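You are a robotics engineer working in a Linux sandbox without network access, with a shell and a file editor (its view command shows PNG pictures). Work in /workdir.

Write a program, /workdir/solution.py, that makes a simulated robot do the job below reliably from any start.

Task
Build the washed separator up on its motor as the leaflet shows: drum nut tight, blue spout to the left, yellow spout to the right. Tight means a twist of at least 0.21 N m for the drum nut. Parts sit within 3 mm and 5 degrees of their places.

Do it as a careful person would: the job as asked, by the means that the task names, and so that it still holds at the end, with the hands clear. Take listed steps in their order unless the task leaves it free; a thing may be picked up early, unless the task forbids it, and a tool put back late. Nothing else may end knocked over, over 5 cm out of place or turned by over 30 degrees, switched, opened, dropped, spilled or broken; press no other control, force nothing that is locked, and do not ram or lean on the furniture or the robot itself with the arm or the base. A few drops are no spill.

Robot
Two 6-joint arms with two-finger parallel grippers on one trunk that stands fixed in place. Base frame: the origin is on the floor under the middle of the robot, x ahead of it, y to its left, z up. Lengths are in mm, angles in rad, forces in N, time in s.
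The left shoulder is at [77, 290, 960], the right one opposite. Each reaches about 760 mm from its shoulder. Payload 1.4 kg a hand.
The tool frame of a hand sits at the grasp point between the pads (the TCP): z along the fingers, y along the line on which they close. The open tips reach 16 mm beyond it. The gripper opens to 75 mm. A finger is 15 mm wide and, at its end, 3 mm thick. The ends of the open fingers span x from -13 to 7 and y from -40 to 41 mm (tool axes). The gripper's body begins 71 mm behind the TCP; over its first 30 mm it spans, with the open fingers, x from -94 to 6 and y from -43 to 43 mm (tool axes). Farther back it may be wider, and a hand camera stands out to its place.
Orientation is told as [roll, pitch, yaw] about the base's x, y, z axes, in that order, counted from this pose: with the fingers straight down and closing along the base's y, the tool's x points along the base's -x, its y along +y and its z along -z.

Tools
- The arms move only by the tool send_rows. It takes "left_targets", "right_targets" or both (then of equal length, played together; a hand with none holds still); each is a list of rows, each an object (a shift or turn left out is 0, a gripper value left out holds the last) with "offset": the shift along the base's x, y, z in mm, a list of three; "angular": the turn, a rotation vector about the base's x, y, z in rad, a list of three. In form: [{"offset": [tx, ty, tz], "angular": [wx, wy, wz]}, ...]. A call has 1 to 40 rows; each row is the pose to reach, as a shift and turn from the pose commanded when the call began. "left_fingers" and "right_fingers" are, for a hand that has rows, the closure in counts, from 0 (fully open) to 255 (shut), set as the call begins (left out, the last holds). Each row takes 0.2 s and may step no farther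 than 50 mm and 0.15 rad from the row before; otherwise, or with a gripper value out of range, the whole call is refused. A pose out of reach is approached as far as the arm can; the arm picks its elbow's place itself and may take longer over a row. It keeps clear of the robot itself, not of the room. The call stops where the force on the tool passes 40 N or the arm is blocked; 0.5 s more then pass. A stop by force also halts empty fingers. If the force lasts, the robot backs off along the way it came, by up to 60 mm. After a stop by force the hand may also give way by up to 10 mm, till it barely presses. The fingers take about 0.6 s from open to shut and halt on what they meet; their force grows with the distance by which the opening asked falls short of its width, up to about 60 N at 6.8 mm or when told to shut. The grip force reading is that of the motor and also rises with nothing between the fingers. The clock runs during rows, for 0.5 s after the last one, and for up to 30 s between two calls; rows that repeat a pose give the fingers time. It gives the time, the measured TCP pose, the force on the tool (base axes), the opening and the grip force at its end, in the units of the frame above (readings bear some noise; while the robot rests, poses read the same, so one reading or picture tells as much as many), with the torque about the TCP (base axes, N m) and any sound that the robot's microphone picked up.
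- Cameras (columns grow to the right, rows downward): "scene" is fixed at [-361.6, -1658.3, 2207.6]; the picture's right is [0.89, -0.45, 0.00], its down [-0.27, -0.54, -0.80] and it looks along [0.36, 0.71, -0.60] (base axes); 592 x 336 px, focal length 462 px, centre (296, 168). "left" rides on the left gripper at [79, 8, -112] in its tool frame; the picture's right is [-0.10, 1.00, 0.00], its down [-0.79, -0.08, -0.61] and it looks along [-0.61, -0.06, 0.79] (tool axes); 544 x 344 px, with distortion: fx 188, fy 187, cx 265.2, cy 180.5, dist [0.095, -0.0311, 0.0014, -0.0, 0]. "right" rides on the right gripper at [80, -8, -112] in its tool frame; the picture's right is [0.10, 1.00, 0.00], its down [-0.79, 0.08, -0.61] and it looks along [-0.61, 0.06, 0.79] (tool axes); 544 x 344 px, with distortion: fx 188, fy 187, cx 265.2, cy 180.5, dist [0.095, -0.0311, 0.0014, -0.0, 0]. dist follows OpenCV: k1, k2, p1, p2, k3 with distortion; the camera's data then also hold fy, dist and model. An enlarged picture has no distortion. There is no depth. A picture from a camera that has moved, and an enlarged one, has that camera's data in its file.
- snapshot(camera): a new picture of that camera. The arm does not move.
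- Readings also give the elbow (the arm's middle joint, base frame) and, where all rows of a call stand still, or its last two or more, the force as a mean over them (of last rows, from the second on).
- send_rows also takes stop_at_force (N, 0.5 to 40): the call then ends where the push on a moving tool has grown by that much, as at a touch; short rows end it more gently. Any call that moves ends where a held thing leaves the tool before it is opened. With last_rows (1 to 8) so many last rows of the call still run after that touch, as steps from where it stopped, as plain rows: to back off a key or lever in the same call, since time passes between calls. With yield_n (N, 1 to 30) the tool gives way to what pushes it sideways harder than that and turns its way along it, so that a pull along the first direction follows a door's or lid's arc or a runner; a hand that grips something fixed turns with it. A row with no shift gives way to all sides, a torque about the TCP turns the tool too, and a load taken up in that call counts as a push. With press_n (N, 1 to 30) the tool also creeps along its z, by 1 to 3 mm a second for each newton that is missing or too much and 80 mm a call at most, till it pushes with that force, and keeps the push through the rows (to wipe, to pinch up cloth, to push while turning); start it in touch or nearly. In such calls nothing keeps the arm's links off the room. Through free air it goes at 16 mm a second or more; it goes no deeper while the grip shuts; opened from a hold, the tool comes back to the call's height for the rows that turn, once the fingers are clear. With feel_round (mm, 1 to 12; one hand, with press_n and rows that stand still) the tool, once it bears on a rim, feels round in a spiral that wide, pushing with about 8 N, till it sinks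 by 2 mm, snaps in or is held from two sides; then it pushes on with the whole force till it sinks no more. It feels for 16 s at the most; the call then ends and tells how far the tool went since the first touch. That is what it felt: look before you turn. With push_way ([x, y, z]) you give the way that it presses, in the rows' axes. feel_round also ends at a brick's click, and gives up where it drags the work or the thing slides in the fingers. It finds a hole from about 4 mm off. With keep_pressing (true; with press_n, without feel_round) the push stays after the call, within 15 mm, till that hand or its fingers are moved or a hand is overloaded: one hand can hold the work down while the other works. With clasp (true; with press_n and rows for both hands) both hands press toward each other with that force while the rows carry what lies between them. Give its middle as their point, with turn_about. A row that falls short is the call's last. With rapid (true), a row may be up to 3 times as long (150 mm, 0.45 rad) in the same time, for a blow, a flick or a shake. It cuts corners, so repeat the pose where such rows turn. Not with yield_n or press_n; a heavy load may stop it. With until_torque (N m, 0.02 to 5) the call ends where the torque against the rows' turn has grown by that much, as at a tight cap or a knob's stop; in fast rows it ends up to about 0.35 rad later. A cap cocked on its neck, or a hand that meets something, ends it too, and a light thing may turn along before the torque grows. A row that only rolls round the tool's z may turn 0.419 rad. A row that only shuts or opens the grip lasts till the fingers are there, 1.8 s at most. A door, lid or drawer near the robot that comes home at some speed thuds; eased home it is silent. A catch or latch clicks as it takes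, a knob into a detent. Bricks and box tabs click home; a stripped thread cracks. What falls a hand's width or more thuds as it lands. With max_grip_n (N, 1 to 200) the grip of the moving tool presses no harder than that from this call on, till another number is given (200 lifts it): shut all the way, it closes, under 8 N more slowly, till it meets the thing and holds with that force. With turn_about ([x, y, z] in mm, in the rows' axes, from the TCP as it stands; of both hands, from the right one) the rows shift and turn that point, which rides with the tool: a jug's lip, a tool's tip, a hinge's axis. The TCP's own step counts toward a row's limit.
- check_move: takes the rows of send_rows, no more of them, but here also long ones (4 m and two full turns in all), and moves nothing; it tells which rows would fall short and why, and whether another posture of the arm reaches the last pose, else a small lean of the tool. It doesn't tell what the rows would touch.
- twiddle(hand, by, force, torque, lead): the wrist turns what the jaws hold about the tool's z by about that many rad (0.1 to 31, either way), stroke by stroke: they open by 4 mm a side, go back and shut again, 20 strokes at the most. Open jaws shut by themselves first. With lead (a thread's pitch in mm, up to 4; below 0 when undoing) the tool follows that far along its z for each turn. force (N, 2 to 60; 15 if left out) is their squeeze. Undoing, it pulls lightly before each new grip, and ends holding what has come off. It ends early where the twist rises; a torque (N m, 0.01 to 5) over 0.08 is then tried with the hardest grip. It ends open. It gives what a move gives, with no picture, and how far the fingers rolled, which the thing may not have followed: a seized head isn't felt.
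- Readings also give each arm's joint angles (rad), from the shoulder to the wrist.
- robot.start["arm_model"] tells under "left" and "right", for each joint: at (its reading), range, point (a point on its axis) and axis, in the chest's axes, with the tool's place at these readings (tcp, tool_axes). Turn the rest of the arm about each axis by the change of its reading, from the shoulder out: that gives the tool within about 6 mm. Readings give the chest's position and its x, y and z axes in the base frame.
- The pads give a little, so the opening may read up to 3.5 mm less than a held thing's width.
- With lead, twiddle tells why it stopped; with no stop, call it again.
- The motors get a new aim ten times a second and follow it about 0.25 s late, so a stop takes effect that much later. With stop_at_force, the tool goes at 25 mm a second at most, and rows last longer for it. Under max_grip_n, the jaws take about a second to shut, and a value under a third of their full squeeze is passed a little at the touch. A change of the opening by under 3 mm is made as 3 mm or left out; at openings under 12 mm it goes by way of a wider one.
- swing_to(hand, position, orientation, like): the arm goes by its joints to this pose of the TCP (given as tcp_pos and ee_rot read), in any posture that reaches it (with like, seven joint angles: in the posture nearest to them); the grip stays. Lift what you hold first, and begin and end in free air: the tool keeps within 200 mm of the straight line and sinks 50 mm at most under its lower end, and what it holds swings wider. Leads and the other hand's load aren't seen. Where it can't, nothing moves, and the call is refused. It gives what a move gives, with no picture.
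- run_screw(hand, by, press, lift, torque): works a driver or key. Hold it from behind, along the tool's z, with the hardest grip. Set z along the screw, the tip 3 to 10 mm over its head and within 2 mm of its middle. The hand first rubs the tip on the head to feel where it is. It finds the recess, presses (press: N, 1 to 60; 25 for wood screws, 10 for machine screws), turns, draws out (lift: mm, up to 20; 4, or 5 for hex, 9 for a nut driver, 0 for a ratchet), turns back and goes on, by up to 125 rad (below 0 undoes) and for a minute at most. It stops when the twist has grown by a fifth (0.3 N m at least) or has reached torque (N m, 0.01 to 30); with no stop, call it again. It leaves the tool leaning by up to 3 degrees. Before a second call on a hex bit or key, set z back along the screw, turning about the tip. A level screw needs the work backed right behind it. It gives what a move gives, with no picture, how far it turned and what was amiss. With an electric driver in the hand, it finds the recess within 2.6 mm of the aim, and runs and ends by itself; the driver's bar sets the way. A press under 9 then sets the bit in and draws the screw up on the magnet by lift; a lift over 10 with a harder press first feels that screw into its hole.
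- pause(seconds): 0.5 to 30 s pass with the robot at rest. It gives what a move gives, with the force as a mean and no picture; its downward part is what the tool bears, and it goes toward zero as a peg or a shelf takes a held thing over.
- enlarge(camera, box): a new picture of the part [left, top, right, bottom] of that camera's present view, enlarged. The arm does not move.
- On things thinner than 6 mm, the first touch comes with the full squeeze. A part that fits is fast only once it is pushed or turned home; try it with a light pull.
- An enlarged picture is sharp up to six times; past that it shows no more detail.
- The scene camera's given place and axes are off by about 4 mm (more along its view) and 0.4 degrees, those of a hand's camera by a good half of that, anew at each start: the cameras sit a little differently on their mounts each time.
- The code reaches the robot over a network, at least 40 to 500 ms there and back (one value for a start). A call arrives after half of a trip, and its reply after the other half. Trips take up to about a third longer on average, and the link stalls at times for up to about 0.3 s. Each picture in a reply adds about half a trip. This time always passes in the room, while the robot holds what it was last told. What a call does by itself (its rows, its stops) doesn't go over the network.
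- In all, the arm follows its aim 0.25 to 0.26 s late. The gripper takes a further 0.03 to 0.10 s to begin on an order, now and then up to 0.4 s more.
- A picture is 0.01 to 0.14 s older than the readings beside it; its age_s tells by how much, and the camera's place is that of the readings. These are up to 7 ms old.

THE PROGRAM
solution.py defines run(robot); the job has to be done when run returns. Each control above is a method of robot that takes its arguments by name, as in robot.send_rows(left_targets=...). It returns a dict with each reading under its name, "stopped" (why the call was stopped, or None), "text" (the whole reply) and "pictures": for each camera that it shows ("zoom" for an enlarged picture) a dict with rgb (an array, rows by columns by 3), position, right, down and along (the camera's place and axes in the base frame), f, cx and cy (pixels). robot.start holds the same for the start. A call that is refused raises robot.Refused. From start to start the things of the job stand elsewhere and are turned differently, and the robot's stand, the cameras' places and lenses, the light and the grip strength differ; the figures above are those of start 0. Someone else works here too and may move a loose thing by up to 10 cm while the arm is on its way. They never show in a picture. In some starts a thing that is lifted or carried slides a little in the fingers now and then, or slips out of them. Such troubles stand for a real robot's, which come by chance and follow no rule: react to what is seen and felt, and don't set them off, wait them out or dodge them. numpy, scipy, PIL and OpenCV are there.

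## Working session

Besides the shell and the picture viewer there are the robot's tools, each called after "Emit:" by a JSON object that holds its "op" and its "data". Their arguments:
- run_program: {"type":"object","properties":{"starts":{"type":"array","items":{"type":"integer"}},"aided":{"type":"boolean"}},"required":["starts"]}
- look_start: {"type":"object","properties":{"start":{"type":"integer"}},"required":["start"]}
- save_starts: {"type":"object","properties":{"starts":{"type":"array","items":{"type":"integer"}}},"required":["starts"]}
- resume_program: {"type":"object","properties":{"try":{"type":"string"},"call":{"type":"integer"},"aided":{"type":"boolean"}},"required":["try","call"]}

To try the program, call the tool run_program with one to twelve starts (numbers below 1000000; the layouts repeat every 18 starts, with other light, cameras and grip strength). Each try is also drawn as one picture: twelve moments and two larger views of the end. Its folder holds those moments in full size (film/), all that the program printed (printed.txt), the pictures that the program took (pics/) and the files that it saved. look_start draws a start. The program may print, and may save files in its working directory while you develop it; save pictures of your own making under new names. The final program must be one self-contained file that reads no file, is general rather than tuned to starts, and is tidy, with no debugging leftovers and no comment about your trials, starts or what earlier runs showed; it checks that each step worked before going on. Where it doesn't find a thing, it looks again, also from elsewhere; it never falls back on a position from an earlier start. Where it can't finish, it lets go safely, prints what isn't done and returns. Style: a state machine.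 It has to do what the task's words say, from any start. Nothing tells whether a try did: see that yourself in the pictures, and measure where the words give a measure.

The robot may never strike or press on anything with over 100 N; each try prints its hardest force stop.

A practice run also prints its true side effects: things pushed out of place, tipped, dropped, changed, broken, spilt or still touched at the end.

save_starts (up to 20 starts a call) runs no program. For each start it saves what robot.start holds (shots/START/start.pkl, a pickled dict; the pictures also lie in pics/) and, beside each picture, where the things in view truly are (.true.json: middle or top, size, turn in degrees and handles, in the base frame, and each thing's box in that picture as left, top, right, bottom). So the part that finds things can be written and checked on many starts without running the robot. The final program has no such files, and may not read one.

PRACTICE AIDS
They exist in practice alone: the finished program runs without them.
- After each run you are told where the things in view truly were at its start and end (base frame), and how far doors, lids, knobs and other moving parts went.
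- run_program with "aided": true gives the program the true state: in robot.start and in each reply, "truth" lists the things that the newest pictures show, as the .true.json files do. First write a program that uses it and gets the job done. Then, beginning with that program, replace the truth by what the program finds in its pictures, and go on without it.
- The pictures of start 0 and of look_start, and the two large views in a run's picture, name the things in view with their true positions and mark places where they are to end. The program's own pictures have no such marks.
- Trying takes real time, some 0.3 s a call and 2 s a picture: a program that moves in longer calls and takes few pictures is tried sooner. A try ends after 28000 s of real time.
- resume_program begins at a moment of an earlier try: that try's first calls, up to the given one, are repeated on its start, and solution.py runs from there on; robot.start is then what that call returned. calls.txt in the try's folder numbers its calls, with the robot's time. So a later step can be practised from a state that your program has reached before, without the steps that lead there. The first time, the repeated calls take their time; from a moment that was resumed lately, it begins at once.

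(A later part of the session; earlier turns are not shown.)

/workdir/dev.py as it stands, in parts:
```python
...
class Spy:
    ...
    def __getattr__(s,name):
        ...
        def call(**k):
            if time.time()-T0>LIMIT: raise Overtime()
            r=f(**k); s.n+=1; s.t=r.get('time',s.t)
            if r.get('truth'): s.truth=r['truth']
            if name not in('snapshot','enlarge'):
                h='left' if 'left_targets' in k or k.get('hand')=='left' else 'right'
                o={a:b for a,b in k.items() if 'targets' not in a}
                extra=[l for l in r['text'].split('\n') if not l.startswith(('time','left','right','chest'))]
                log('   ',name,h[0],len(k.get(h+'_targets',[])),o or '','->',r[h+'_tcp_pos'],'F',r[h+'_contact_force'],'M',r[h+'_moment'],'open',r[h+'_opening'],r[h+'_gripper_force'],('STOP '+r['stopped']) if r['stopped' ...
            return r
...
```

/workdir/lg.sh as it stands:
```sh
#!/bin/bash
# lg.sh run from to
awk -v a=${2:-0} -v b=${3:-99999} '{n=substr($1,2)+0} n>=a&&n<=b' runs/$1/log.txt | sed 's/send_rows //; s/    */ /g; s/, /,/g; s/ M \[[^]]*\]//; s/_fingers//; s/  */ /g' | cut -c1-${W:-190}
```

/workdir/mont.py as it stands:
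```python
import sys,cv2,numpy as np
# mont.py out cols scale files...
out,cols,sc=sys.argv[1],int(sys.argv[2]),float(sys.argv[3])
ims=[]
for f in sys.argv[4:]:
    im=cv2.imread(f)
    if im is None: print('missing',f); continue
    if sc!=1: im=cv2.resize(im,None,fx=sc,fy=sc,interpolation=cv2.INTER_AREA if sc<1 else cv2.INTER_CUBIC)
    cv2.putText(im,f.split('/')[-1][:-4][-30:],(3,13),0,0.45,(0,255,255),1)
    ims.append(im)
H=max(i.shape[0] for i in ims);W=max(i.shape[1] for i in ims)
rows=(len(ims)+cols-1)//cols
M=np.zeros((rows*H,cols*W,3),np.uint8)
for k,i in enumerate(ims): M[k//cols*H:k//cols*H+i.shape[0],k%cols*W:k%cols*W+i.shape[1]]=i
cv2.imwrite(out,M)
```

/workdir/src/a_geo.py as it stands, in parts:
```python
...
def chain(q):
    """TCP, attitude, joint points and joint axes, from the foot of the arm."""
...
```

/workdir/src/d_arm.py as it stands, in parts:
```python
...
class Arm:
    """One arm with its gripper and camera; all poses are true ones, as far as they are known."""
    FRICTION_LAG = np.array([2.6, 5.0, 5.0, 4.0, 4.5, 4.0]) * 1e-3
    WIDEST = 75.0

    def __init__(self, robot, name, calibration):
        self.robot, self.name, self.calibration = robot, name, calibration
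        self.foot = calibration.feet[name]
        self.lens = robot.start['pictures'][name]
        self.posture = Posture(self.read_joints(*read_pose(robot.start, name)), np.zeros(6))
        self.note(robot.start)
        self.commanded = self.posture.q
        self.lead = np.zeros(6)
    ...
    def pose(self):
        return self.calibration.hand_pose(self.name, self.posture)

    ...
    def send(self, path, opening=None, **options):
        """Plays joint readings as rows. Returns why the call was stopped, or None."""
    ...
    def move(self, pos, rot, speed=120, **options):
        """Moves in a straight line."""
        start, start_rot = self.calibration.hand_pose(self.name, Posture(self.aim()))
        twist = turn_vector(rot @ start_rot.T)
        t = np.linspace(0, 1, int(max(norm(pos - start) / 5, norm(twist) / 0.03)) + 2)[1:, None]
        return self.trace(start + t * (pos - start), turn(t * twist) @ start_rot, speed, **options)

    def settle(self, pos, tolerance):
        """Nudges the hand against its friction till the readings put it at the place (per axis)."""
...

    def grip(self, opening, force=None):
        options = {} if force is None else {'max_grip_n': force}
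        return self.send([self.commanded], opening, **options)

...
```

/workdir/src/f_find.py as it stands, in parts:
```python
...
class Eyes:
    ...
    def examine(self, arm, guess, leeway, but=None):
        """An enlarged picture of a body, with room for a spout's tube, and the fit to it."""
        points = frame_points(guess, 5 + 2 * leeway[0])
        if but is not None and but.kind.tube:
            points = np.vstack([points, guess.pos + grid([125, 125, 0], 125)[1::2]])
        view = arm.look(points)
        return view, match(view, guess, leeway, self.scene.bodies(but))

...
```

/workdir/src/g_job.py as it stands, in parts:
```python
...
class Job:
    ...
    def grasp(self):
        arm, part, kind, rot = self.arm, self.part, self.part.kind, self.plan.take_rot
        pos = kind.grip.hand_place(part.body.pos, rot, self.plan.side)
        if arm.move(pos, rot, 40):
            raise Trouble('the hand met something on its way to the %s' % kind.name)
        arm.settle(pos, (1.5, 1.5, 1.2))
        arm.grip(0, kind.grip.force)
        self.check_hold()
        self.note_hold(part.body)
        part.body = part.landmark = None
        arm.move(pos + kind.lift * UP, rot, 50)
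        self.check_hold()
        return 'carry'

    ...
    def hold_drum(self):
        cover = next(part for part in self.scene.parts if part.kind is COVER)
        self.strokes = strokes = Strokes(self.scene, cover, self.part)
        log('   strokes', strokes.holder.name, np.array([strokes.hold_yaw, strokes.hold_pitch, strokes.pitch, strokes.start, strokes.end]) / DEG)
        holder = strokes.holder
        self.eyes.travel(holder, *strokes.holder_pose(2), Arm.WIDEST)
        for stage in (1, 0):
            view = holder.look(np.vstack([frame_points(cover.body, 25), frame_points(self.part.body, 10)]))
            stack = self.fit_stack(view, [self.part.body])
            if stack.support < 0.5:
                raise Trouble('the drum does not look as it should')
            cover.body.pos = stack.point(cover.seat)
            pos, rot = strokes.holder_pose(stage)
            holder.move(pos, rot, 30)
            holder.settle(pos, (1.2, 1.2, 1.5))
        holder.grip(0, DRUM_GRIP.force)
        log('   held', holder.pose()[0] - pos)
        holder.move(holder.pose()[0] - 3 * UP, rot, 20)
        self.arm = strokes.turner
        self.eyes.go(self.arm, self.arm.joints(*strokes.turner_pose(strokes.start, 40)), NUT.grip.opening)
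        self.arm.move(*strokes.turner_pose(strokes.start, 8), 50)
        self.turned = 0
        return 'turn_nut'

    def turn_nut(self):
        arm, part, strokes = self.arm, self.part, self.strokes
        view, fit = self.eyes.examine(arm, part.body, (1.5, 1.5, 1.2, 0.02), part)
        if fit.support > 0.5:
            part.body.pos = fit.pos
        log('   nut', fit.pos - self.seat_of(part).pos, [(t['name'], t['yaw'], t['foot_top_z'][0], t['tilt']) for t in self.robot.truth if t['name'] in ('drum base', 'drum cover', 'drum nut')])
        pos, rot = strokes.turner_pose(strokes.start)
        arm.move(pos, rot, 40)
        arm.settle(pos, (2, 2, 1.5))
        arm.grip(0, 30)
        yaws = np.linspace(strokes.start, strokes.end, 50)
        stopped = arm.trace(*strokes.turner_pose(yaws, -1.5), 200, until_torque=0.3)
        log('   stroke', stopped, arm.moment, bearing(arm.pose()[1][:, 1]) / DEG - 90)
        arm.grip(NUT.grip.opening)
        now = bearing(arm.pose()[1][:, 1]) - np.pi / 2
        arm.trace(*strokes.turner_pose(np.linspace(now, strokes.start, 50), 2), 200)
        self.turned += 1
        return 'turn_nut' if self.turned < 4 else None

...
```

```bash
cd /workdir && ./lg.sh 016_start4; ls runs/016_start4/v; python3 mont.py v/a.png 2 1 runs/016_start4/v/*.jpg
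```

```text
[343 0s] resumed /workdir/runs/015_start4/s/0343_screw_nut.pkl
[343 0s] == screw drum nut believed [ 546.2 -201.8 894.9] true [546.0,-200.0,902.0] z[896.0,908.0] tilt 1 yaw 26.0
[344 478s] r 1 {'right': 92} -> [549.7,-200.3,915.5] F [0.8,0.4,0.1] open 48.3 0.0 
[345 480s] r 5 -> [550.3,-204.1,951.3] F [-1.3,0.2,-0.4] open 48.3 0.1 
[345 480s] == hold_drum drum nut believed [ 546.1 -199.7 895.5] true [545.0,-200.0,902.0] z[896.0,907.0] tilt 0 yaw 26.0
[345 480s] strokes left [-32.15 81.36 20.05 79.25 -35.34]
[346 483s] r 12 -> [305.2,-474.2,1030.2] F [0.9,-0.4,0.6] open 48.3 0.2 
[347 489s] l 23 {'left': 0} -> [517.2,-182.1,899.2] F [-1.1,0.8,0.5] open 75.0 0.0 
[348 489s] fit STACK sup 0.86 col 0.29 n 493 at [ 544.2 -195.6 730. ] d [-0.5 4.7 -0.2] tilt [ 0.4 -0.9] sd [0.84 0.36 0.16]
[349 492s] l 9 -> [539.4,-192.5,871.4] F [-0.8,0.8,-0.2] open 75.0 0.0 
[350 493s] l 2 -> [541.1,-193.1,871.0] F [-1.4,-0.1,0.5] open 75.0 0.1 
[351 493s] fit STACK sup 0.91 col 0.49 n 308 at [ 544.7 -202. 729.9] d [ 0.1 -1.8 -0.3] tilt [-0.4 -0.1] sd [1.34 0.96 0.64]
[352 496s] l 6 -> [541.5,-198.6,847.0] F [0.2,1.2,0.4] open 75.0 0.1 
[353 497s] l 2 -> [540.2,-200.2,848.7] F [0.8,-0.1,0.4] open 75.0 0.1 
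[354 498s] l 2 -> [539.1,-199.1,846.3] F [0.8,-0.3,0.6] open 75.0 0.0 
[355 500s] l 2 -> [538.1,-199.7,845.7] F [0.2,-0.9,-0.1] open 75.0 0.1 
[356 501s] l 2 -> [537.0,-199.3,844.8] F [1.4,0.5,0.4] open 75.0 0.0 
[357 502s] l 1 {'max_grip_n': 40,'left': 255} -> [537.2,-198.8,845.0] F [1.2,-0.7,-0.3] open 68.1 36.1 
[357 502s] held [-0.91 0.49 -2.61]
[358 503s] l 4 -> [536.1,-198.3,844.7] F [1.2,-0.9,0.2] open 68.1 35.3 
[358 503s] == recover drum nut believed [ 546.1 -199.7 895.5] true [544.0,-198.0,902.0] z[896.0,908.0] tilt 1 yaw 26.0
0348.jpg
0348.pkl
0351.jpg
0351.pkl
```

View /workdir/v/a.png

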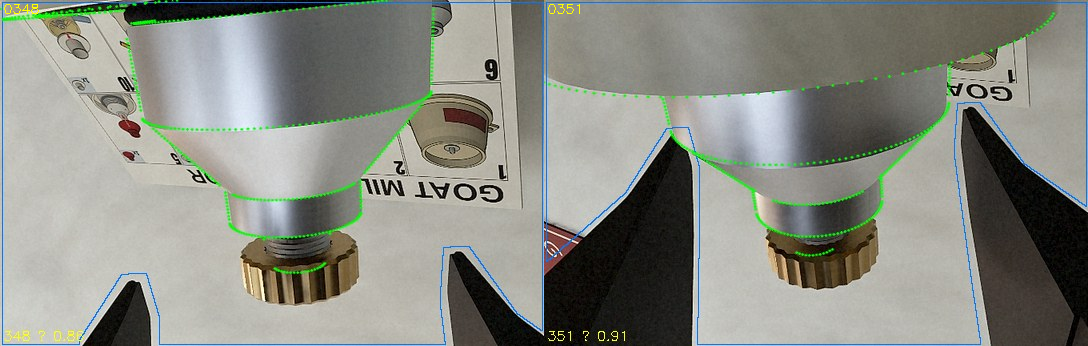

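```bash
cd /workdir && python3 -c "
import cv2
im=cv2.imread('runs/016_start4/film.png'); cv2.imwrite('v/b.png',im[600:])"
```

```text
(no output)
```

View /workdir/v/b.png

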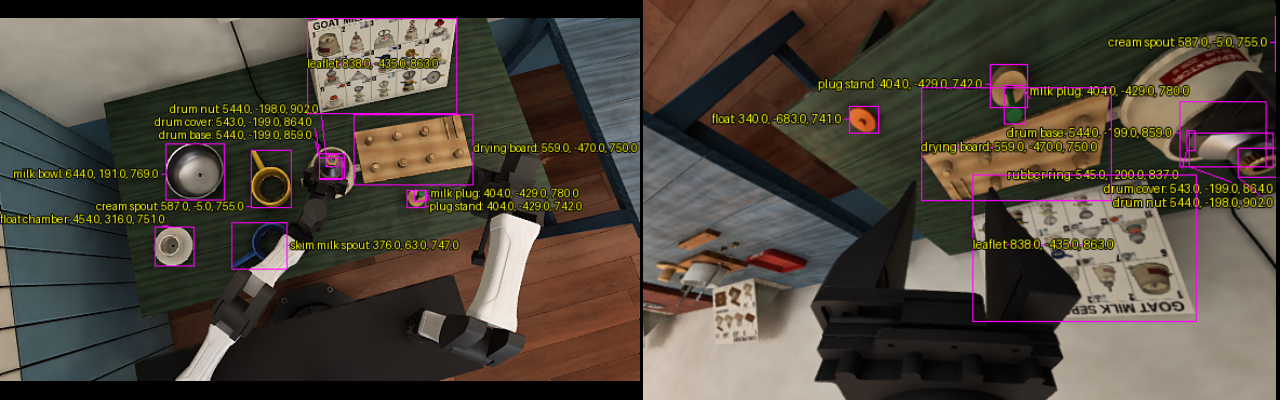

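```bash
cd /workdir && sed -i 's/strokes.turner_pose(strokes.start, 40)/strokes.turner_pose(strokes.start, 20)/' src/g_job.py && ls runs/016_start4/s
```

```text
0345_hold_drum_nut.pkl
0358_None_nut.pkl
0358_recover_nut.pkl
```

Emit:
{"op": "resume_program", "data": {"try": "015_start4", "call": 343, "aided": true}}

```text
start 4: the program ran to its end; ended at 569 s after 49 calls; force stops 0; side effects: gs seal is still touched; gs cover is still touched; picture: runs/017_start4/film.png
truly, at the start (base frame, mm): drum base middle [396.0, -190.0, 771.0], turned -134.0 degrees; rubber ring middle [591.0, -606.0, 752.0], turned -95.0 degrees; cone disc middle [527.0, -335.0, 758.0], turned -95.0 degrees; cone disc middle [519.0, -422.0, 758.0], turned -95.0 degrees; cone disc middle [511.0, -510.0, 758.0], turned -95.0 degrees; cone disc middle [504.0, -597.0, 758.0], turned -95.0 degrees; cone disc middle [615.0, -342.0, 758.0], turned -95.0 degrees; cone disc middle [607.0, -430.0, 758.0], turned -95.0 degrees; dividing disc middle [599.0, -518.0, 763.0], turned -95.0 degrees; drum cover middle [360.0, -301.0, 754.0], turned 171.0 degrees; skim milk spout middle [376.0, 63.0, 747.0], turned 106.0 degrees; cream spout middle [587.0, -5.0, 755.0], turned 13.0 degrees; float chamber middle [454.0, 316.0, 751.0], turned -12.0 degrees; float middle [340.0, -683.0, 741.0], turned 143.0 degrees; milk bowl middle [644.0, 191.0, 769.0], turned -81.0 degrees; milk plug middle [404.0, -429.0, 780.0], turned -122.0 degrees
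truly, at the end (base frame, mm): drum base middle [544.0, -200.0, 858.0], turned 146.0 degrees; rubber ring middle [545.0, -201.0, 837.0], turned -62.0 degrees; drum cover middle [544.0, -200.0, 863.0], turned -173.0 degrees; skim milk spout middle [376.0, 63.0, 747.0], turned 106.0 degrees; cream spout middle [587.0, -5.0, 755.0], turned 13.0 degrees; float chamber middle [454.0, 316.0, 751.0], turned -12.0 degrees; float middle [340.0, -683.0, 741.0], turned 143.0 degrees; milk bowl middle [644.0, 191.0, 769.0], turned -81.0 degrees; milk plug middle [404.0, -429.0, 780.0], turned -122.0 degrees; drum nut middle [544.0, -200.0, 900.0], turned 15.0 degrees; plug stand middle [404.0, -429.0, 742.0], turned -122.0 degrees; drying board middle [559.0, -470.0, 750.0], turned -95.0 degrees; leaflet middle [838.0, -435.0, 863.0], turned -92.0 degrees
ended in None drum nut 392 calls
```

```bash
cd /workdir && sed -i 's/ s\/ M \\\[\[^\]\]\*\\\]\/\/;//' lg.sh; cat lg.sh; W=230 ./lg.sh 017_start4 356; python3 mont.py v/a.png 2 1 runs/017_start4/v/03[6-9]*.jpg; python3 -c "
import cv2
im=cv2.imread('runs/017_start4/film.png'); cv2.imwrite('v/b.png',im[600:])"
```

```text
#!/bin/bash
# lg.sh run from to
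awk -v a=${2:-0} -v b=${3:-99999} '{n=substr($1,2)+0} n>=a&&n<=b' runs/$1/log.txt | sed 's/send_rows //; s/    */ /g; s/, /,/g; s/_fingers//; s/  */ /g' | cut -c1-${W:-190}
[356 501s] l 2 -> [538.1,-200.1,845.9] F [0.3,0.1,0.3] M [0.01,-0.02,0.0] open 75.0 0.1 
[357 502s] l 1 {'max_grip_n': 40,'left': 255} -> [538.1,-199.6,846.0] F [1.3,-0.2,-0.3] M [0.02,-0.01,0.0] open 68.1 35.2 
[357 502s] held [ 0.07 0.16 -1.63]
[358 504s] l 4 -> [538.1,-199.3,845.4] F [-0.3,1.1,0.3] M [0.01,0.02,-0.01] open 68.1 35.2 
[359 509s] r 20 {'right': 92} -> [548.3,-203.0,935.8] F [-3.2,-0.5,-1.5] M [0.0,-0.04,-0.01] open 48.3 0.0 
[360 510s] r 4 -> [547.9,-202.3,921.4] F [1.7,0.4,0.5] M [-0.03,0.02,0.03] open 48.3 0.1 
[360 510s] == turn_nut drum nut believed [ 546.1 -199.7 895.5] true [545.0,-200.0,902.0] z[896.0,907.0] tilt 0 yaw 26.0
[362 510s] fit NUT sup 0.93 col 1.00 n 304 at [ 546.1 -198.6 895.3] d [ 0. 1.2 -0.2] tilt [-0. 0.2] sd [0.13 0.8 0.54]
[362 510s] nut [1.5 1.68 8.11] [('drum base',-134.0,817.0,0),('drum cover',-173.0,839.0,0),('drum nut',26.0,896.0,0)]
[363 512s] r 3 -> [548.5,-201.3,912.8] F [0.8,-0.2,-0.6] M [-0.05,0.01,0.03] open 48.3 0.1 
[364 513s] r 2 -> [547.3,-196.7,914.0] F [-0.5,0.0,0.1] M [-0.01,0.0,0.0] open 48.3 0.0 
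[365 514s] r 2 -> [548.6,-196.4,919.3] F [-2.1,-1.5,-1.0] M [0.02,0.02,0.02] open 48.3 0.2 
[366 516s] r 2 -> [547.0,-195.8,915.7] F [1.1,-0.6,0.5] M [0.01,0.0,0.02] open 48.3 0.1 
[367 517s] r 1 {'max_grip_n': 30,'right': 255} -> [547.4,-195.5,917.9] F [0.6,-0.3,1.0] M [-0.01,0.0,0.04] open 30.9 26.4 
[368 521s] r 20 {'until_torque': 0.3} -> [544.7,-196.4,918.3] F [-1.3,-1.1,0.9] M [0.06,-0.01,0.01] open 30.6 26.1 
[368 521s] stroke None [ 0.06 -0.01 0.01] -13.446427727870372
[369 522s] r 1 {'right': 92} -> [545.1,-196.2,918.0] F [0.3,-1.3,0.4] M [-0.04,0.03,-0.03] open 47.7 0.0 
[370 526s] r 17 -> [548.2,-195.4,916.0] F [0.4,-0.9,-0.7] M [-0.03,-0.02,-0.01] open 47.7 0.0 
[370 526s] == turn_nut drum nut believed [ 546.1 -198.6 895.3] true [545.0,-200.0,901.0] z[896.0,907.0] tilt 0 yaw -66.0
[371 526s] fit NUT sup 0.92 col 1.00 n 320 at [ 545.9 -198.9 893.9] d [-0.2 -0.4 -1.4] tilt [ 0.2 -0.1] sd [0.13 0.69 0.48]
[371 526s] nut [1.27 1.32 6.72] [('drum base',-138.0,817.0,0),('drum cover',-173.0,839.0,0),('drum nut',-66.0,896.0,0)]
[372 528s] r 3 -> [548.4,-195.7,914.9] F [-1.3,-0.4,0.1] M [-0.01,-0.01,-0.03] open 47.7 0.0 
[373 529s] r 2 -> [546.7,-197.9,910.5] F [3.6,0.8,0.7] M [-0.05,0.05,0.01] open 47.7 0.1 
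[374 530s] r 2 -> [547.2,-198.2,913.3] F [-0.2,0.1,0.7] M [-0.01,0.01,0.0] open 47.7 0.0 
[375 532s] r 1 {'max_grip_n': 30,'right': 255} -> [547.6,-198.2,914.1] F [-2.4,-0.6,-0.3] M [0.01,-0.01,-0.01] open 30.9 26.0 
[376 536s] r 20 {'until_torque': 0.3} -> [545.1,-196.9,914.9] F [-2.4,-1.1,0.1] M [-0.02,0.03,-0.01] open 30.9 26.6 
[376 536s] stroke None [-0.02 0.03 -0.01] -13.958121446245485
[377 537s] r 1 {'right': 92} -> [544.8,-195.9,914.9] F [-0.9,0.1,0.0] M [0.03,-0.02,0.03] open 48.0 0.0 
[378 541s] r 17 -> [545.7,-195.4,914.8] F [2.1,1.1,0.6] M [0.0,0.05,-0.05] open 48.0 0.1 
[378 541s] == turn_nut drum nut believed [ 545.9 -198.9 893.9] true [545.0,-200.0,901.0] z[895.0,906.0] tilt 0 yaw -159.0
[379 541s] fit NUT sup 0.90 col 1.00 n 320 at [ 545.8 -198.1 893.9] d [-0.1 0.8 -0. ] tilt [ 0.1 -0.1] sd [0.14 0.7 0.48]
[379 541s] nut [1.17 2.1 6.69] [('drum base',-142.0,817.0,0),('drum cover',-173.0,839.0,0),('drum nut',-159.0,895.0,0)]
[380 543s] r 3 -> [544.8,-194.8,912.9] F [-1.0,0.4,0.7] M [-0.01,0.01,-0.02] open 48.0 0.1 
[381 544s] r 2 -> [547.6,-196.7,915.2] F [-1.6,-0.5,-1.4] M [0.01,0.01,-0.01] open 48.0 0.0 
[382 546s] r 1 {'max_grip_n': 30,'right': 255} -> [547.5,-196.0,913.3] F [0.1,-0.7,0.9] M [0.03,0.01,0.0] open 30.9 26.4 
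[383 550s] r 20 {'until_torque': 0.3} -> [546.2,-197.0,913.8] F [-1.3,-1.2,-0.2] M [0.07,-0.04,-0.03] open 30.9 26.2 
[383 550s] stroke None [ 0.07 -0.04 -0.03] -13.596600955216346
[384 551s] r 1 {'right': 92} -> [546.6,-196.5,913.3] F [-1.3,-0.7,0.2] M [-0.03,-0.05,0.02] open 48.0 0.0 
[385 555s] r 17 -> [545.9,-194.8,915.1] F [0.4,0.6,0.0] M [-0.01,0.05,0.0] open 48.0 0.0 
[385 555s] == turn_nut drum nut believed [ 545.8 -198.1 893.9] true [544.0,-200.0,901.0] z[895.0,906.0] tilt 0 yaw 109.0
[386 555s] fit NUT sup 0.89 col 1.00 n 324 at [ 545.7 -198.9 893.3] d [-0.1 -0.8 -0.6] tilt [ 0.2 -0.3] sd [0.14 0.68 0.47]
[386 555s] nut [1.03 1.33 6.06] [('drum base',-177.0,817.0,0),('drum cover',-173.0,839.0,0),('drum nut',109.0,895.0,0)]
[387 557s] r 3 -> [545.9,-195.1,915.4] F [-1.1,-1.1,-0.4] M [0.04,0.01,-0.03] open 48.0 0.1 
[388 558s] r 2 -> [548.1,-198.2,915.1] F [0.0,0.4,1.0] M [0.0,-0.01,-0.04] open 48.0 0.0 
[389 559s] r 1 {'max_grip_n': 30,'right': 255} -> [547.3,-198.4,911.8] F [1.9,-0.7,1.4] M [-0.01,0.13,0.0] open 30.9 26.6 
[390 563s] r 20 {'until_torque': 0.3} -> [544.5,-196.8,912.2] F [-1.6,-1.4,-0.3] M [0.05,-0.03,0.05] open 30.9 26.9 
[390 563s] stroke None [ 0.05 -0.03 0.05] -14.22532510939513
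[391 564s] r 1 {'right': 92} -> [544.6,-196.9,911.7] F [0.2,0.4,0.2] M [-0.03,-0.04,-0.04] open 48.0 0.0 
[392 568s] r 17 -> [546.3,-197.8,911.3] F [-3.5,-0.9,-1.0] M [-0.03,-0.04,0.0] open 48.0 0.1 
```

```bash
cd /workdir && python3 - <<'EOF'
s=open('src/g_job.py').read()
s=s.replace("        holder.move(holder.pose()[0] - 3 * UP, rot, 20)\n","        holder.send([holder.commanded] * 10, press_n=10, push_way=[0, 0, -1], keep_pressing=True)\n")
s=s.replace("return 'turn_nut' if self.turned < 4 else None","return 'turn_nut' if self.turned < 26 and not stopped else None")
s=s.replace("""        arm.move(pos, rot, 40)
        arm.settle(pos, (2, 2, 1.5))
        arm.grip(0, 30)""","""        if self.turned == 0:
            arm.move(pos, rot, 40)
        arm.settle(pos, (3, 3, 2.5))
        arm.grip(0, 30)""")
s=s.replace("np.linspace(now, strokes.start, 50), 2), 200)","np.linspace(now, strokes.start, 50), 0), 200)")
open('src/g_job.py','w').write(s)
s=open('dev.py').read()
s=s.replace("'open',r[h+'_opening']","'open',r[h+'_opening']").replace("r[h+'_gripper_force'],(","r[h+'_gripper_force'],('| O',r[g+'_tcp_pos'],r[g+'_contact_force'],r[g+'_moment']) if r[g+'_gripper_force']>5 else '',(").replace("                o={a:b","                g='left' if h=='right' else 'right'\n                o={a:b")
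open('dev.py','w').write(s)
EOF
```

```text
(no output)
```

Emit:
{"op": "resume_program", "data": {"try": "015_start4", "call": 343, "aided": true}}

```text
start 4: the program ran to its end; ended at 738 s after 107 calls; force stops 0; side effects: gs cover is still touched; picture: runs/018_start4/film.png
truly, at the start (base frame, mm): drum base middle [396.0, -190.0, 771.0], turned -134.0 degrees; rubber ring middle [591.0, -606.0, 752.0], turned -95.0 degrees; cone disc middle [527.0, -335.0, 758.0], turned -95.0 degrees; cone disc middle [519.0, -422.0, 758.0], turned -95.0 degrees; cone disc middle [511.0, -510.0, 758.0], turned -95.0 degrees; cone disc middle [504.0, -597.0, 758.0], turned -95.0 degrees; cone disc middle [615.0, -342.0, 758.0], turned -95.0 degrees; cone disc middle [607.0, -430.0, 758.0], turned -95.0 degrees; dividing disc middle [599.0, -518.0, 763.0], turned -95.0 degrees; drum cover middle [360.0, -301.0, 754.0], turned 171.0 degrees; skim milk spout middle [376.0, 63.0, 747.0], turned 106.0 degrees; cream spout middle [587.0, -5.0, 755.0], turned 13.0 degrees; float chamber middle [454.0, 316.0, 751.0], turned -12.0 degrees; float middle [340.0, -683.0, 741.0], turned 143.0 degrees; milk bowl middle [644.0, 191.0, 769.0], turned -81.0 degrees; milk plug middle [404.0, -429.0, 780.0], turned -122.0 degrees
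truly, at the end (base frame, mm): drum base middle [548.0, -202.0, 860.0], turned -136.0 degrees; drum cover middle [550.0, -203.0, 865.0], turned -169.0 degrees; skim milk spout middle [376.0, 63.0, 747.0], turned 106.0 degrees; cream spout middle [587.0, -5.0, 755.0], turned 13.0 degrees; float chamber middle [454.0, 316.0, 751.0], turned -12.0 degrees; float middle [340.0, -683.0, 741.0], turned 143.0 degrees; milk bowl middle [644.0, 191.0, 769.0], turned -81.0 degrees; milk plug middle [404.0, -429.0, 780.0], turned -122.0 degrees; drum nut middle [552.0, -203.0, 895.0], turned 92.0 degrees; plug stand middle [404.0, -429.0, 742.0], turned -122.0 degrees; drying board middle [559.0, -470.0, 750.0], turned -95.0 degrees; leaflet middle [838.0, -435.0, 863.0], turned -92.0 degrees
ended in None drum nut 450 calls
```

```bash
cd /workdir && W=330 ./lg.sh 018_start4 356 362;  W=260 ./lg.sh 018_start4 363 | grep -E ' nut \[|until' | sed "s/'drum //g; s/{'until_torque': 0.3}//"
```

```text
[356 502s] l 10 {'press_n': 10,'push_way': [0,0,-1],'keep_pressing': True} -> [544.2,-202.3,846.3] F [-6.7,6.0,5.6] M [0.09,-0.01,-0.03] open 68.1 35.7 
[357 507s] r 20 {'right': 92} -> [547.9,-202.8,934.9] F [-1.2,-0.2,-0.4] M [-0.01,0.01,0.0] open 48.3 0.0 ('| O',[547.6,-204.7,846.5],[-6.3,6.4,6.5],[0.1,-0.04,0.02]) 
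[358 509s] r 4 -> [547.6,-202.9,921.3] F [1.5,0.0,0.2] M [0.04,0.01,-0.03] open 48.3 0.1 ('| O',[547.6,-204.8,846.6],[-6.6,6.7,4.9],[0.01,-0.07,-0.02]) 
[358 509s] == turn_nut drum nut believed [ 546.1 -199.7 895.5] true [552.0,-204.0,903.0] z[895.0,910.0] tilt 6 yaw 27.0
[359 509s] fit NUT sup 0.38 col 0.43 n 303 at [ 548.1 -200. 895.3] d [ 2. -0.3 -0.2] tilt [0.5 0.6] sd [0.34 1.59 1.09]
[359 509s] nut [3.49 0.27 8.15] [('drum base',-133.0,814.0,6),('drum cover',-172.0,841.0,3),('drum nut',27.0,895.0,6)]
[360 510s] r 3 -> [548.5,-201.6,914.6] F [1.2,-1.2,0.3] M [-0.01,0.03,0.02] open 48.3 0.1 ('| O',[547.6,-204.9,846.7],[-6.8,6.3,6.6],[0.03,-0.06,0.03]) 
[361 512s] r 2 -> [547.7,-197.9,915.7] F [0.6,0.1,1.0] M [0.05,0.02,0.01] open 48.3 0.1 ('| O',[547.7,-204.9,846.7],[-6.5,5.8,4.9],[-0.04,-0.07,0.05]) 
[362 513s] r 1 {'max_grip_n': 30,'right': 255} -> [554.4,-198.1,919.2] F [0.0,-0.5,-0.3] M [0.01,0.07,0.04] open 30.6 27.0 ('| O',[547.5,-205.1,846.6],[-7.0,6.6,5.6],[0.02,-0.12,0.03]) 
[363 518s] r 20  -> [552.7,-202.4,920.1] F [0.0,-1.9,-0.9] M [-0.12,0.04,0.02] open 30.0 30.1 ('| O',[547.0,-205.6,846.9],[-7.2,7.6,6.4],[0.04,-0.09,0.0]) 
[366 524s] nut [ 2.93 -0.32 7.63] [(base',-133.0,814.0,6),(cover',-172.0,841.0,2),(nut',-84.0,895.0,6)]
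[370 533s] r 20  -> [550.9,-202.3,918.0] F [0.8,-1.0,1.0] M [-0.09,0.06,0.05] open 30.0 30.1 ('| O',[547.1,-206.0,847.2],[-5.6,5.3,6.3],[0.08,-0.15,-0.02]) 
[373 539s] nut [4.39 0.86 8.63] [(base',-133.0,815.0,6),(cover',-171.0,841.0,2),(nut',160.0,894.0,6)]
[375 546s] r 20  -> [551.1,-202.1,918.6] F [0.2,-0.8,0.4] M [-0.07,0.01,0.04] open 30.0 28.5 ('| O',[547.4,-206.5,847.0],[-4.5,5.6,5.7],[0.13,-0.15,-0.05]) 
[378 552s] nut [ 2.92 -0.73 7.37] [(base',-133.0,814.0,6),(cover',-171.0,841.0,1),(nut',41.0,894.0,6)]
[381 560s] r 20  -> [549.9,-200.6,916.4] F [0.6,-1.2,-0.4] M [-0.05,-0.02,0.05] open 30.3 26.7 ('| O',[547.8,-206.3,847.0],[-5.1,6.5,6.2],[0.12,-0.06,-0.02]) 
[384 566s] nut [ 4.99 -0.29 8.83] [(base',-134.0,814.0,5),(cover',-171.0,841.0,1),(nut',-80.0,893.0,5)]
[386 572s] r 20  -> [551.0,-201.8,915.8] F [0.0,-0.7,0.5] M [-0.08,0.07,0.05] open 30.0 28.8 ('| O',[547.8,-206.4,846.9],[-6.4,5.3,5.8],[0.08,-0.11,-0.05]) 
[389 578s] nut [ 4.21 -0.57 8.27] [(base',-134.0,815.0,5),(cover',-171.0,842.0,1),(nut',161.0,893.0,5)]
[391 585s] r 20  -> [550.9,-201.7,917.0] F [0.7,-1.4,-0.6] M [-0.07,0.06,0.02] open 30.0 30.2 ('| O',[547.8,-206.5,846.8],[-6.7,5.6,6.2],[0.12,-0.13,-0.04]) 
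[394 591s] nut [ 3.98 -0.74 7.9 ] [(base',-135.0,815.0,5),(cover',-171.0,842.0,1),(nut',42.0,893.0,5)]
[397 599s] r 20  -> [550.9,-201.6,917.9] F [0.7,-1.1,0.5] M [-0.12,0.04,0.02] open 30.0 30.0 ('| O',[547.9,-206.5,846.8],[-6.0,4.5,6.3],[0.13,-0.12,-0.03]) 
[400 605s] nut [ 1.96 -1.27 6.38] [(base',-135.0,815.0,5),(cover',-171.0,842.0,1),(nut',-77.0,892.0,5)]
[402 612s] r 20  -> [550.4,-201.6,917.6] F [0.7,-1.2,-0.2] M [-0.11,0.06,0.05] open 30.0 30.2 ('| O',[548.0,-206.6,846.7],[-5.6,5.5,6.2],[0.12,-0.08,-0.03]) 
[405 618s] nut [ 3.81 -1.3 7.63] [(base',-135.0,815.0,5),(cover',-171.0,842.0,1),(nut',163.0,891.0,5)]
[407 625s] r 20  -> [549.8,-201.0,917.3] F [0.0,-1.1,0.3] M [-0.09,0.03,0.03] open 30.0 29.8 ('| O',[548.1,-206.6,846.6],[-6.0,5.2,5.7],[0.13,-0.1,-0.04]) 
[410 630s] nut [ 3.62 -1.27 7.27] [(base',-136.0,815.0,5),(cover',-171.0,842.0,1),(nut',43.0,891.0,5)]
[412 637s] r 20  -> [551.8,-202.8,919.9] F [-1.4,-1.9,-0.1] M [-0.14,0.04,0.08] open 30.0 32.0 ('| O',[548.0,-206.8,846.5],[-6.8,5.5,7.3],[0.21,-0.18,-0.02]) 
[415 643s] nut [ 3.92 -1.72 6.89] [(base',-136.0,815.0,5),(cover',-171.0,842.0,1),(nut',-77.0,890.0,5)]
[417 650s] r 20  -> [550.4,-200.8,918.8] F [0.5,-1.6,-0.4] M [-0.11,0.05,0.07] open 30.0 31.0 ('| O',[548.2,-206.5,846.1],[-7.0,6.9,6.3],[0.16,-0.09,0.01]) 
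[420 656s] nut [ 4.29 -1.8 6.43] [(base',-137.0,814.0,5),(cover',-170.0,841.0,1),(nut',164.0,890.0,5)]
[422 663s] r 20  -> [551.7,-201.1,917.8] F [0.0,-1.6,0.2] M [-0.07,0.04,0.07] open 30.3 29.7 ('| O',[548.2,-206.4,845.9],[-7.3,6.9,5.0],[0.17,-0.11,-0.09]) 
[425 669s] nut [ 4.18 -1.65 6.28] [(base',-137.0,814.0,6),(cover',-170.0,841.0,2),(nut',47.0,889.0,6)]
[427 677s] r 20  -> [538.4,-182.6,915.3] F [-4.2,1.4,-0.7] M [0.05,0.01,0.04] open 0.0 41.5 ('| O',[548.4,-206.4,846.0],[-4.8,4.8,5.4],[0.14,-0.06,-0.01]) 
[430 682s] nut [ 2.32 3.62 11.3 ] [(base',-137.0,814.0,6),(cover',-170.0,840.0,2),(nut',52.0,890.0,6)]
[432 690s] r 20  -> [545.4,-198.4,920.3] F [1.4,0.5,1.2] M [-0.03,-0.01,0.0] open 0.0 42.0 ('| O',[548.5,-206.3,846.0],[-5.9,5.8,6.1],[0.04,-0.08,-0.02]) 
[435 696s] nut [ 4.58 -2.21 6.22] [(base',-137.0,814.0,6),(cover',-170.0,840.0,2),(nut',58.0,890.0,6)]
[437 703s] r 20  -> [551.0,-201.3,916.9] F [0.1,-0.9,-0.3] M [-0.11,0.0,0.06] open 30.0 31.1 ('| O',[548.2,-206.3,845.6],[-6.8,6.4,6.0],[0.2,-0.1,-0.06]) 
[440 709s] nut [ 4.58 -2.25 5.97] [(base',-137.0,814.0,6),(cover',-170.0,840.0,2),(nut',-49.0,889.0,6)]
[443 717s] r 20  -> [550.9,-200.5,915.1] F [0.2,-1.8,0.1] M [-0.08,0.03,0.04] open 30.3 30.2 ('| O',[548.1,-206.0,845.4],[-8.6,7.4,8.3],[0.16,-0.1,-0.08]) 
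[446 723s] nut [ 1.84 3.07 10.26] [(base',-136.0,814.0,6),(cover',-170.0,839.0,3),(nut',-166.0,888.0,6)]
[448 732s] r 20  -> [550.0,-204.6,920.7] F [0.0,0.6,0.0] M [0.01,0.0,0.05] open 0.0 0.0 ('| O',[548.2,-205.5,845.2],[-6.9,6.7,6.3],[0.06,-0.02,-0.05]) STOP stopped in row 20 (right hand): the held thing left the tool; the commanded pose is
```

```bash
cd /workdir && python3 -c "
import cv2
im=cv2.imread('runs/018_start4/film.png'); cv2.imwrite('v/b.png',im[600:])"; W=260 ./lg.sh 018_start4 441
```

```text
[441 710s] r 2 -> [547.9,-200.3,914.9] F [1.3,1.2,0.4] M [0.01,-0.01,0.03] open 48.0 0.1 ('| O',[548.4,-206.0,845.7],[-5.3,4.9,6.0],[0.1,0.01,-0.02]) 
[442 712s] r 1 {'max_grip_n': 30,'right': 255} -> [553.7,-200.6,914.0] F [-0.5,0.1,0.1] M [0.0,0.04,-0.01] open 30.6 32.1 ('| O',[548.4,-206.0,845.6],[-5.7,6.0,5.2],[0.06,-0.06,-0.01]) 
[443 717s] r 20 {'until_torque': 0.3} -> [550.9,-200.5,915.1] F [0.2,-1.8,0.1] M [-0.08,0.03,0.04] open 30.3 30.2 ('| O',[548.1,-206.0,845.4],[-8.6,7.4,8.3],[0.16,-0.1,-0.08]) 
[443 717s] stroke None [-0.08 0.03 0.04] -34.744088996853975
[444 718s] r 1 {'right': 92} -> [545.0,-198.9,913.8] F [-3.0,0.1,-0.4] M [-0.04,-0.06,0.01] open 48.3 0.1 ('| O',[548.2,-205.9,845.4],[-5.5,5.9,6.9],[0.1,0.01,-0.05]) 
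[445 723s] r 20 -> [547.8,-199.3,913.5] F [-1.9,0.0,-0.5] M [0.01,-0.01,-0.01] open 48.3 0.1 ('| O',[548.3,-205.8,845.4],[-5.7,5.4,5.9],[0.08,0.01,-0.02]) 
[445 723s] == turn_nut drum nut believed [ 546.1 -199.7 895.5] true [551.0,-204.0,896.0] z[888.0,904.0] tilt 6 yaw -166.0
[446 723s] fit NUT sup 0.34 col 0.50 n 316 at [ 546.5 -197.2 897.5] d [0.4 2.5 2. ] tilt [2. 0.4] sd [0.82 3.55 2.34]
[446 723s] nut [ 1.84 3.07 10.26] [('drum base',-136.0,814.0,6),('drum cover',-170.0,839.0,3),('drum nut',-166.0,888.0,6)]
[447 725s] r 1 {'max_grip_n': 30,'right': 255} -> [554.0,-198.7,914.1] F [0.8,-0.2,0.0] M [0.03,0.07,0.0] open 30.6 27.0 ('| O',[548.2,-205.8,845.4],[-6.5,7.7,6.0],[0.08,-0.05,-0.03]) 
[448 732s] r 20 {'until_torque': 0.3} -> [550.0,-204.6,920.7] F [0.0,0.6,0.0] M [0.01,0.0,0.05] open 0.0 0.0 ('| O',[548.2,-205.5,845.2],[-6.9,6.7,6.3],[0.06,-0.02,-0.05]) STOP stopped in row 20 (right hand): the held thing left the tool; the commanded pose is
[448 732s] stroke stopped in row 20 (right hand): the held thing left the tool; the commanded pose is now the measured one [0.01 0. 0.05] -36.44380057563652
[449 733s] r 1 {'right': 92} -> [550.0,-203.4,920.6] F [1.4,-0.4,-0.3] M [-0.01,0.01,-0.02] open 47.7 0.0 ('| O',[548.2,-205.5,845.2],[-6.2,6.5,6.1],[0.12,-0.01,-0.01]) 
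[450 738s] r 20 -> [547.4,-197.5,916.2] F [-0.7,-0.8,-0.3] M [0.01,-0.02,-0.02] open 47.7 0.0 ('| O',[548.2,-205.5,845.2],[-5.2,5.8,6.1],[0.07,-0.02,0.03]) 
```

View /workdir/v/b.png

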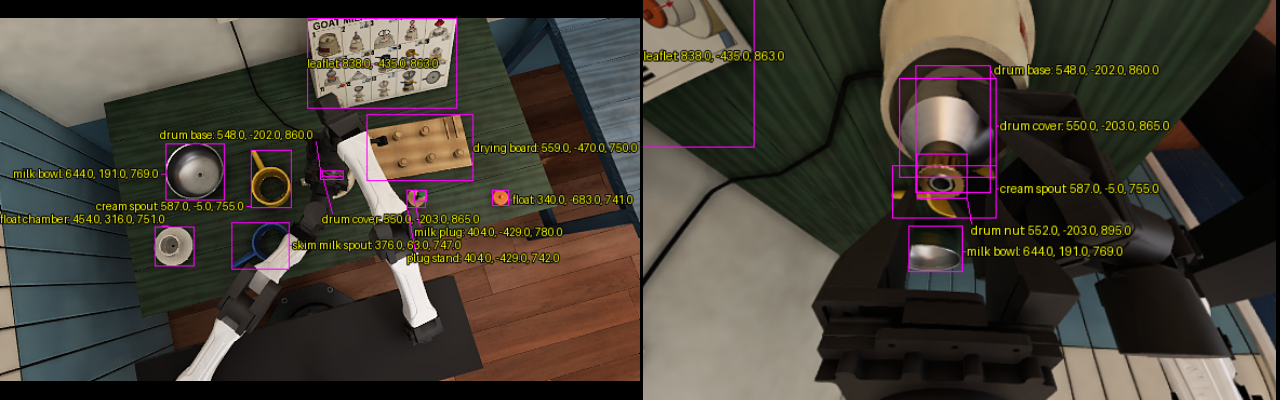

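```bash
cd /workdir && python3 - <<'EOF'
s=open('src/d_arm.py').read()
s=s.replace("    WIDEST = 75.0\n","    STIFFNESS = np.array([80., 80., 80., 10., 10., 10.])\n    WIDEST = 75.0\n")
s=s.replace("    def grip(self, opening, force=None):","""    def bend_for(self, force):
        \"\"\"How far the joints are to be led beyond their readings to push with this force (N).\"\"\"
        tcp, _, points, axes = chain(self.posture.q)
        return np.array([axis @ np.cross(tcp - point, force) for point, axis in zip(points, axes)]) / 1000 / self.STIFFNESS

    def press(self, force):
        \"\"\"Adds a push on what the hand holds, without moving it.\"\"\"
        bend = self.bend_for(force)
        self.trim = self.trim + bend
        self.send(self.commanded + np.outer([0.25, 0.5, 0.75, 1, 1], bend))

    def grip(self, opening, force=None):""")
open('src/d_arm.py','w').write(s)
s=open('src/g_job.py').read()
s=s.replace("        holder.send([holder.commanded] * 10, press_n=10, push_way=[0, 0, -1], keep_pressing=True)\n","""        for f in (0, 4, 4, 4):
            holder.press(-f * UP)
            tcp, _, points, axes = chain(holder.posture.q)
            tau = np.array([axis @ (np.cross(tcp - point, holder.force) / 1000 + holder.moment) for point, axis in zip(points, axes)])
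            log('   press', holder.pose()[0] - pos, 'tau', tau, 'dq', 1000 * (holder.commanded - holder.posture.q))
        return None
""")
open('src/g_job.py','w').write(s)
EOF
```

```text
(no output)
```

Emit:
{"op": "resume_program", "data": {"try": "015_start4", "call": 343}}

```text
start 4: the program ran to its end; ended at 509 s after 18 calls; force stops 0; side effects: gs seal is still touched; gs cover is still touched; picture: runs/019_start4/film.png
truly, at the start (base frame, mm): drum base middle [396.0, -190.0, 771.0], turned -134.0 degrees; rubber ring middle [591.0, -606.0, 752.0], turned -95.0 degrees; cone disc middle [527.0, -335.0, 758.0], turned -95.0 degrees; cone disc middle [519.0, -422.0, 758.0], turned -95.0 degrees; cone disc middle [511.0, -510.0, 758.0], turned -95.0 degrees; cone disc middle [504.0, -597.0, 758.0], turned -95.0 degrees; cone disc middle [615.0, -342.0, 758.0], turned -95.0 degrees; cone disc middle [607.0, -430.0, 758.0], turned -95.0 degrees; dividing disc middle [599.0, -518.0, 763.0], turned -95.0 degrees; drum cover middle [360.0, -301.0, 754.0], turned 171.0 degrees; skim milk spout middle [376.0, 63.0, 747.0], turned 106.0 degrees; cream spout middle [587.0, -5.0, 755.0], turned 13.0 degrees; float chamber middle [454.0, 316.0, 751.0], turned -12.0 degrees; float middle [340.0, -683.0, 741.0], turned 143.0 degrees; milk bowl middle [644.0, 191.0, 769.0], turned -81.0 degrees; milk plug middle [404.0, -429.0, 780.0], turned -122.0 degrees
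truly, at the end (base frame, mm): drum base middle [545.0, -200.0, 859.0], turned -134.0 degrees; drum cover middle [544.0, -199.0, 863.0], turned -173.0 degrees; skim milk spout middle [376.0, 63.0, 747.0], turned 106.0 degrees; cream spout middle [587.0, -5.0, 755.0], turned 13.0 degrees; float chamber middle [454.0, 316.0, 751.0], turned -12.0 degrees; float middle [340.0, -683.0, 741.0], turned 143.0 degrees; milk bowl middle [644.0, 191.0, 769.0], turned -81.0 degrees; milk plug middle [404.0, -429.0, 780.0], turned -122.0 degrees; drum nut middle [545.0, -200.0, 902.0], turned 26.0 degrees; plug stand middle [404.0, -429.0, 742.0], turned -122.0 degrees; drying board middle [559.0, -470.0, 750.0], turned -95.0 degrees; leaflet middle [838.0, -435.0, 863.0], turned -92.0 degrees
ended in None drum nut 361 calls
```

```bash
cd /workdir && W=260 ./lg.sh 019_start4 352
```

```text
[352 496s] l 6 -> [541.6,-198.4,846.5] F [0.2,1.2,0.4] M [-0.01,0.03,0.0] open 75.0 0.1 
[353 498s] l 2 -> [539.2,-200.9,847.9] F [0.7,0.0,0.3] M [0.02,0.03,-0.03] open 75.0 0.1 
[354 499s] l 2 -> [538.2,-199.7,845.7] F [1.1,-0.6,0.4] M [-0.01,0.04,-0.01] open 75.0 0.0 
[355 500s] l 2 -> [538.1,-199.8,845.5] F [1.1,-0.5,-0.8] M [0.01,0.02,0.01] open 75.0 0.0 
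[356 501s] l 2 -> [537.0,-199.2,844.5] F [0.5,-0.2,0.0] M [0.01,0.02,-0.01] open 75.0 0.1 
[357 502s] l 1 {'max_grip_n': 40,'left': 255} -> [537.0,-198.9,845.0] F [-0.2,0.5,-0.3] M [-0.01,-0.02,-0.01] open 68.1 35.8 
[357 502s] held [-0.79 0.75 -2.58]
[358 504s] l 5 -> [537.0,-198.8,844.9] F [0.6,0.3,-0.2] M [0.01,-0.01,0.01] open 68.1 35.6 
[358 504s] press [-0.85 0.79 -2.68] tau [ 0.45 0.12 0.05 0.03 0.11 -0.04] dq [-4.35 -8.99 6.75 -3.76 2.84 1.87]
[359 505s] l 5 -> [535.5,-198.8,843.3] F [2.3,-2.3,2.5] M [0.01,-0.04,-0.04] open 68.1 35.8 
[359 505s] press [-2.3 0.82 -4.28] tau [ 0.01 -2.06 -1.82 -0.84 -0.13 0. ] dq [-2.54 24.12 21.06 91.44 -1.07 3.96]
[360 508s] l 5 -> [537.2,-199.3,847.2] F [-0.1,-0.6,-0.4] M [0.02,0.02,0.01] open 68.1 35.8 STOP stopped in row 5 (left hand): the arm was blocked (hand on something outside); the commanded pose is now the measured one stops so far: 1 stopped in row 5 (left ha
[360 508s] press [-1.17 -0.09 -0.31] tau [-0.33 0.25 0.11 0.08 -0.09 0.02] dq [0. 0. 0. 0. 0. 0.]
[361 509s] l 5 -> [535.5,-199.2,842.5] F [-1.0,1.7,5.2] M [0.09,-0.03,-0.02] open 68.1 35.1 stops so far: 1
[361 509s] press [-2.29 0.38 -5.1 ] tau [ 0.29 -3.19 -1.73 -0.92 0.2 -0.14] dq [ 2.97 30.97 27.73 62.1 -8.01 1.8 ]
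```

```bash
cd /workdir && python3 - <<'EOF'
s=open('src/g_job.py').read()
a=s.index("        for f in (0, 4, 4, 4):"); b=s.index("        self.arm = strokes.turner")
s=s[:a]+"        holder.press(-4.5 * UP)\n"+s[b:]
s=s.replace("""        view, fit = self.eyes.examine(arm, part.body, (1.5, 1.5, 1.2, 0.02), part)
        if fit.support > 0.5:""","""        view, fit = self.eyes.examine(arm, part.body, (2.5, 2.5, 1.2, 0.03), part)
        if fit.support > 0.6:""")
open('src/g_job.py','w').write(s)
EOF
```

```text
(no output)
```

Emit:
{"op": "resume_program", "data": {"try": "015_start4", "call": 343, "aided": true}}

```text
start 4: the program ran to its end; ended at 522 s after 22 calls; force stops 0; side effects: gs cover is still touched; picture: runs/020_start4/film.png
truly, at the start (base frame, mm): drum base middle [396.0, -190.0, 771.0], turned -134.0 degrees; rubber ring middle [591.0, -606.0, 752.0], turned -95.0 degrees; cone disc middle [527.0, -335.0, 758.0], turned -95.0 degrees; cone disc middle [519.0, -422.0, 758.0], turned -95.0 degrees; cone disc middle [511.0, -510.0, 758.0], turned -95.0 degrees; cone disc middle [504.0, -597.0, 758.0], turned -95.0 degrees; cone disc middle [615.0, -342.0, 758.0], turned -95.0 degrees; cone disc middle [607.0, -430.0, 758.0], turned -95.0 degrees; dividing disc middle [599.0, -518.0, 763.0], turned -95.0 degrees; drum cover middle [360.0, -301.0, 754.0], turned 171.0 degrees; skim milk spout middle [376.0, 63.0, 747.0], turned 106.0 degrees; cream spout middle [587.0, -5.0, 755.0], turned 13.0 degrees; float chamber middle [454.0, 316.0, 751.0], turned -12.0 degrees; float middle [340.0, -683.0, 741.0], turned 143.0 degrees; milk bowl middle [644.0, 191.0, 769.0], turned -81.0 degrees; milk plug middle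 [404.0, -429.0, 780.0], turned -122.0 degrees
truly, at the end (base frame, mm): drum base middle [545.0, -200.0, 858.0], turned -133.0 degrees; rubber ring middle [546.0, -201.0, 837.0], turned -61.0 degrees; dividing disc middle [545.0, -200.0, 868.0], turned -55.0 degrees; drum cover middle [545.0, -199.0, 864.0], turned -174.0 degrees; skim milk spout middle [376.0, 63.0, 747.0], turned 106.0 degrees; cream spout middle [587.0, -5.0, 755.0], turned 13.0 degrees; float chamber middle [454.0, 316.0, 751.0], turned -12.0 degrees; float middle [340.0, -683.0, 741.0], turned 143.0 degrees; milk bowl middle [644.0, 191.0, 769.0], turned -81.0 degrees; milk plug middle [404.0, -429.0, 780.0], turned -122.0 degrees; drum nut middle [545.0, -200.0, 901.0], turned -74.0 degrees; plug stand middle [404.0, -429.0, 742.0], turned -122.0 degrees; drying board middle [559.0, -470.0, 750.0], turned -95.0 degrees; leaflet middle [838.0, -435.0, 863.0], turned -92.0 degrees
ended in None drum nut 365 calls
```

```bash
cd /workdir && W=260 ./lg.sh 020_start4 356 359; W=260 ./lg.sh 020_start4 360 | grep -E ' nut \[|until' | sed "s/'drum //g; s/{'until_torque': 0.3}//; s/open \([0-9.]*\) [0-9.]*/o\1/; s/[()']//g"
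```

```text
[356 501s] l 5 -> [537.6,-199.4,845.0] F [2.4,-2.3,3.4] M [0.06,0.02,0.01] open 68.1 35.6 
[357 506s] r 20 {'right': 92} -> [551.0,-202.9,937.8] F [-0.1,0.4,0.2] M [0.0,0.01,0.0] open 48.3 0.0 ('| O',[537.6,-199.3,845.0],[1.1,-1.2,4.0],[0.06,-0.02,-0.02]) 
[358 508s] r 4 -> [550.1,-202.1,921.9] F [1.6,-0.9,-0.1] M [-0.02,-0.02,0.01] open 48.3 0.0 ('| O',[537.6,-199.3,845.0],[1.2,-1.0,3.9],[0.06,0.0,-0.01]) 
[358 508s] == turn_nut drum nut believed [ 546.1 -199.7 895.5] true [545.0,-199.0,902.0] z[896.0,907.0] tilt 0 yaw 26.0
[359 508s] fit NUT sup 0.92 col 1.00 n 300 at [ 546.3 -198.3 895.2] d [ 0.2 1.4 -0.3] tilt [0. 0.3] sd [0.12 0.81 0.55]
[359 508s] nut [1.71 1.94 8. ] [('drum base',-134.0,817.0,0),('drum cover',-173.0,839.0,0),('drum nut',26.0,896.0,0)]
[363 517s] r 20  -> [545.5,-197.3,918.4] F [-1.4,-0.4,2.2] M [-0.01,0.01,-0.04] o30.6 | O,[540.0,-200.4,848.8],[1.5,-0.6,0.9],[0.01,-0.02,0.0] STOP stopped in row 19 right hand: the torque grew by the amount asked; the comma
```

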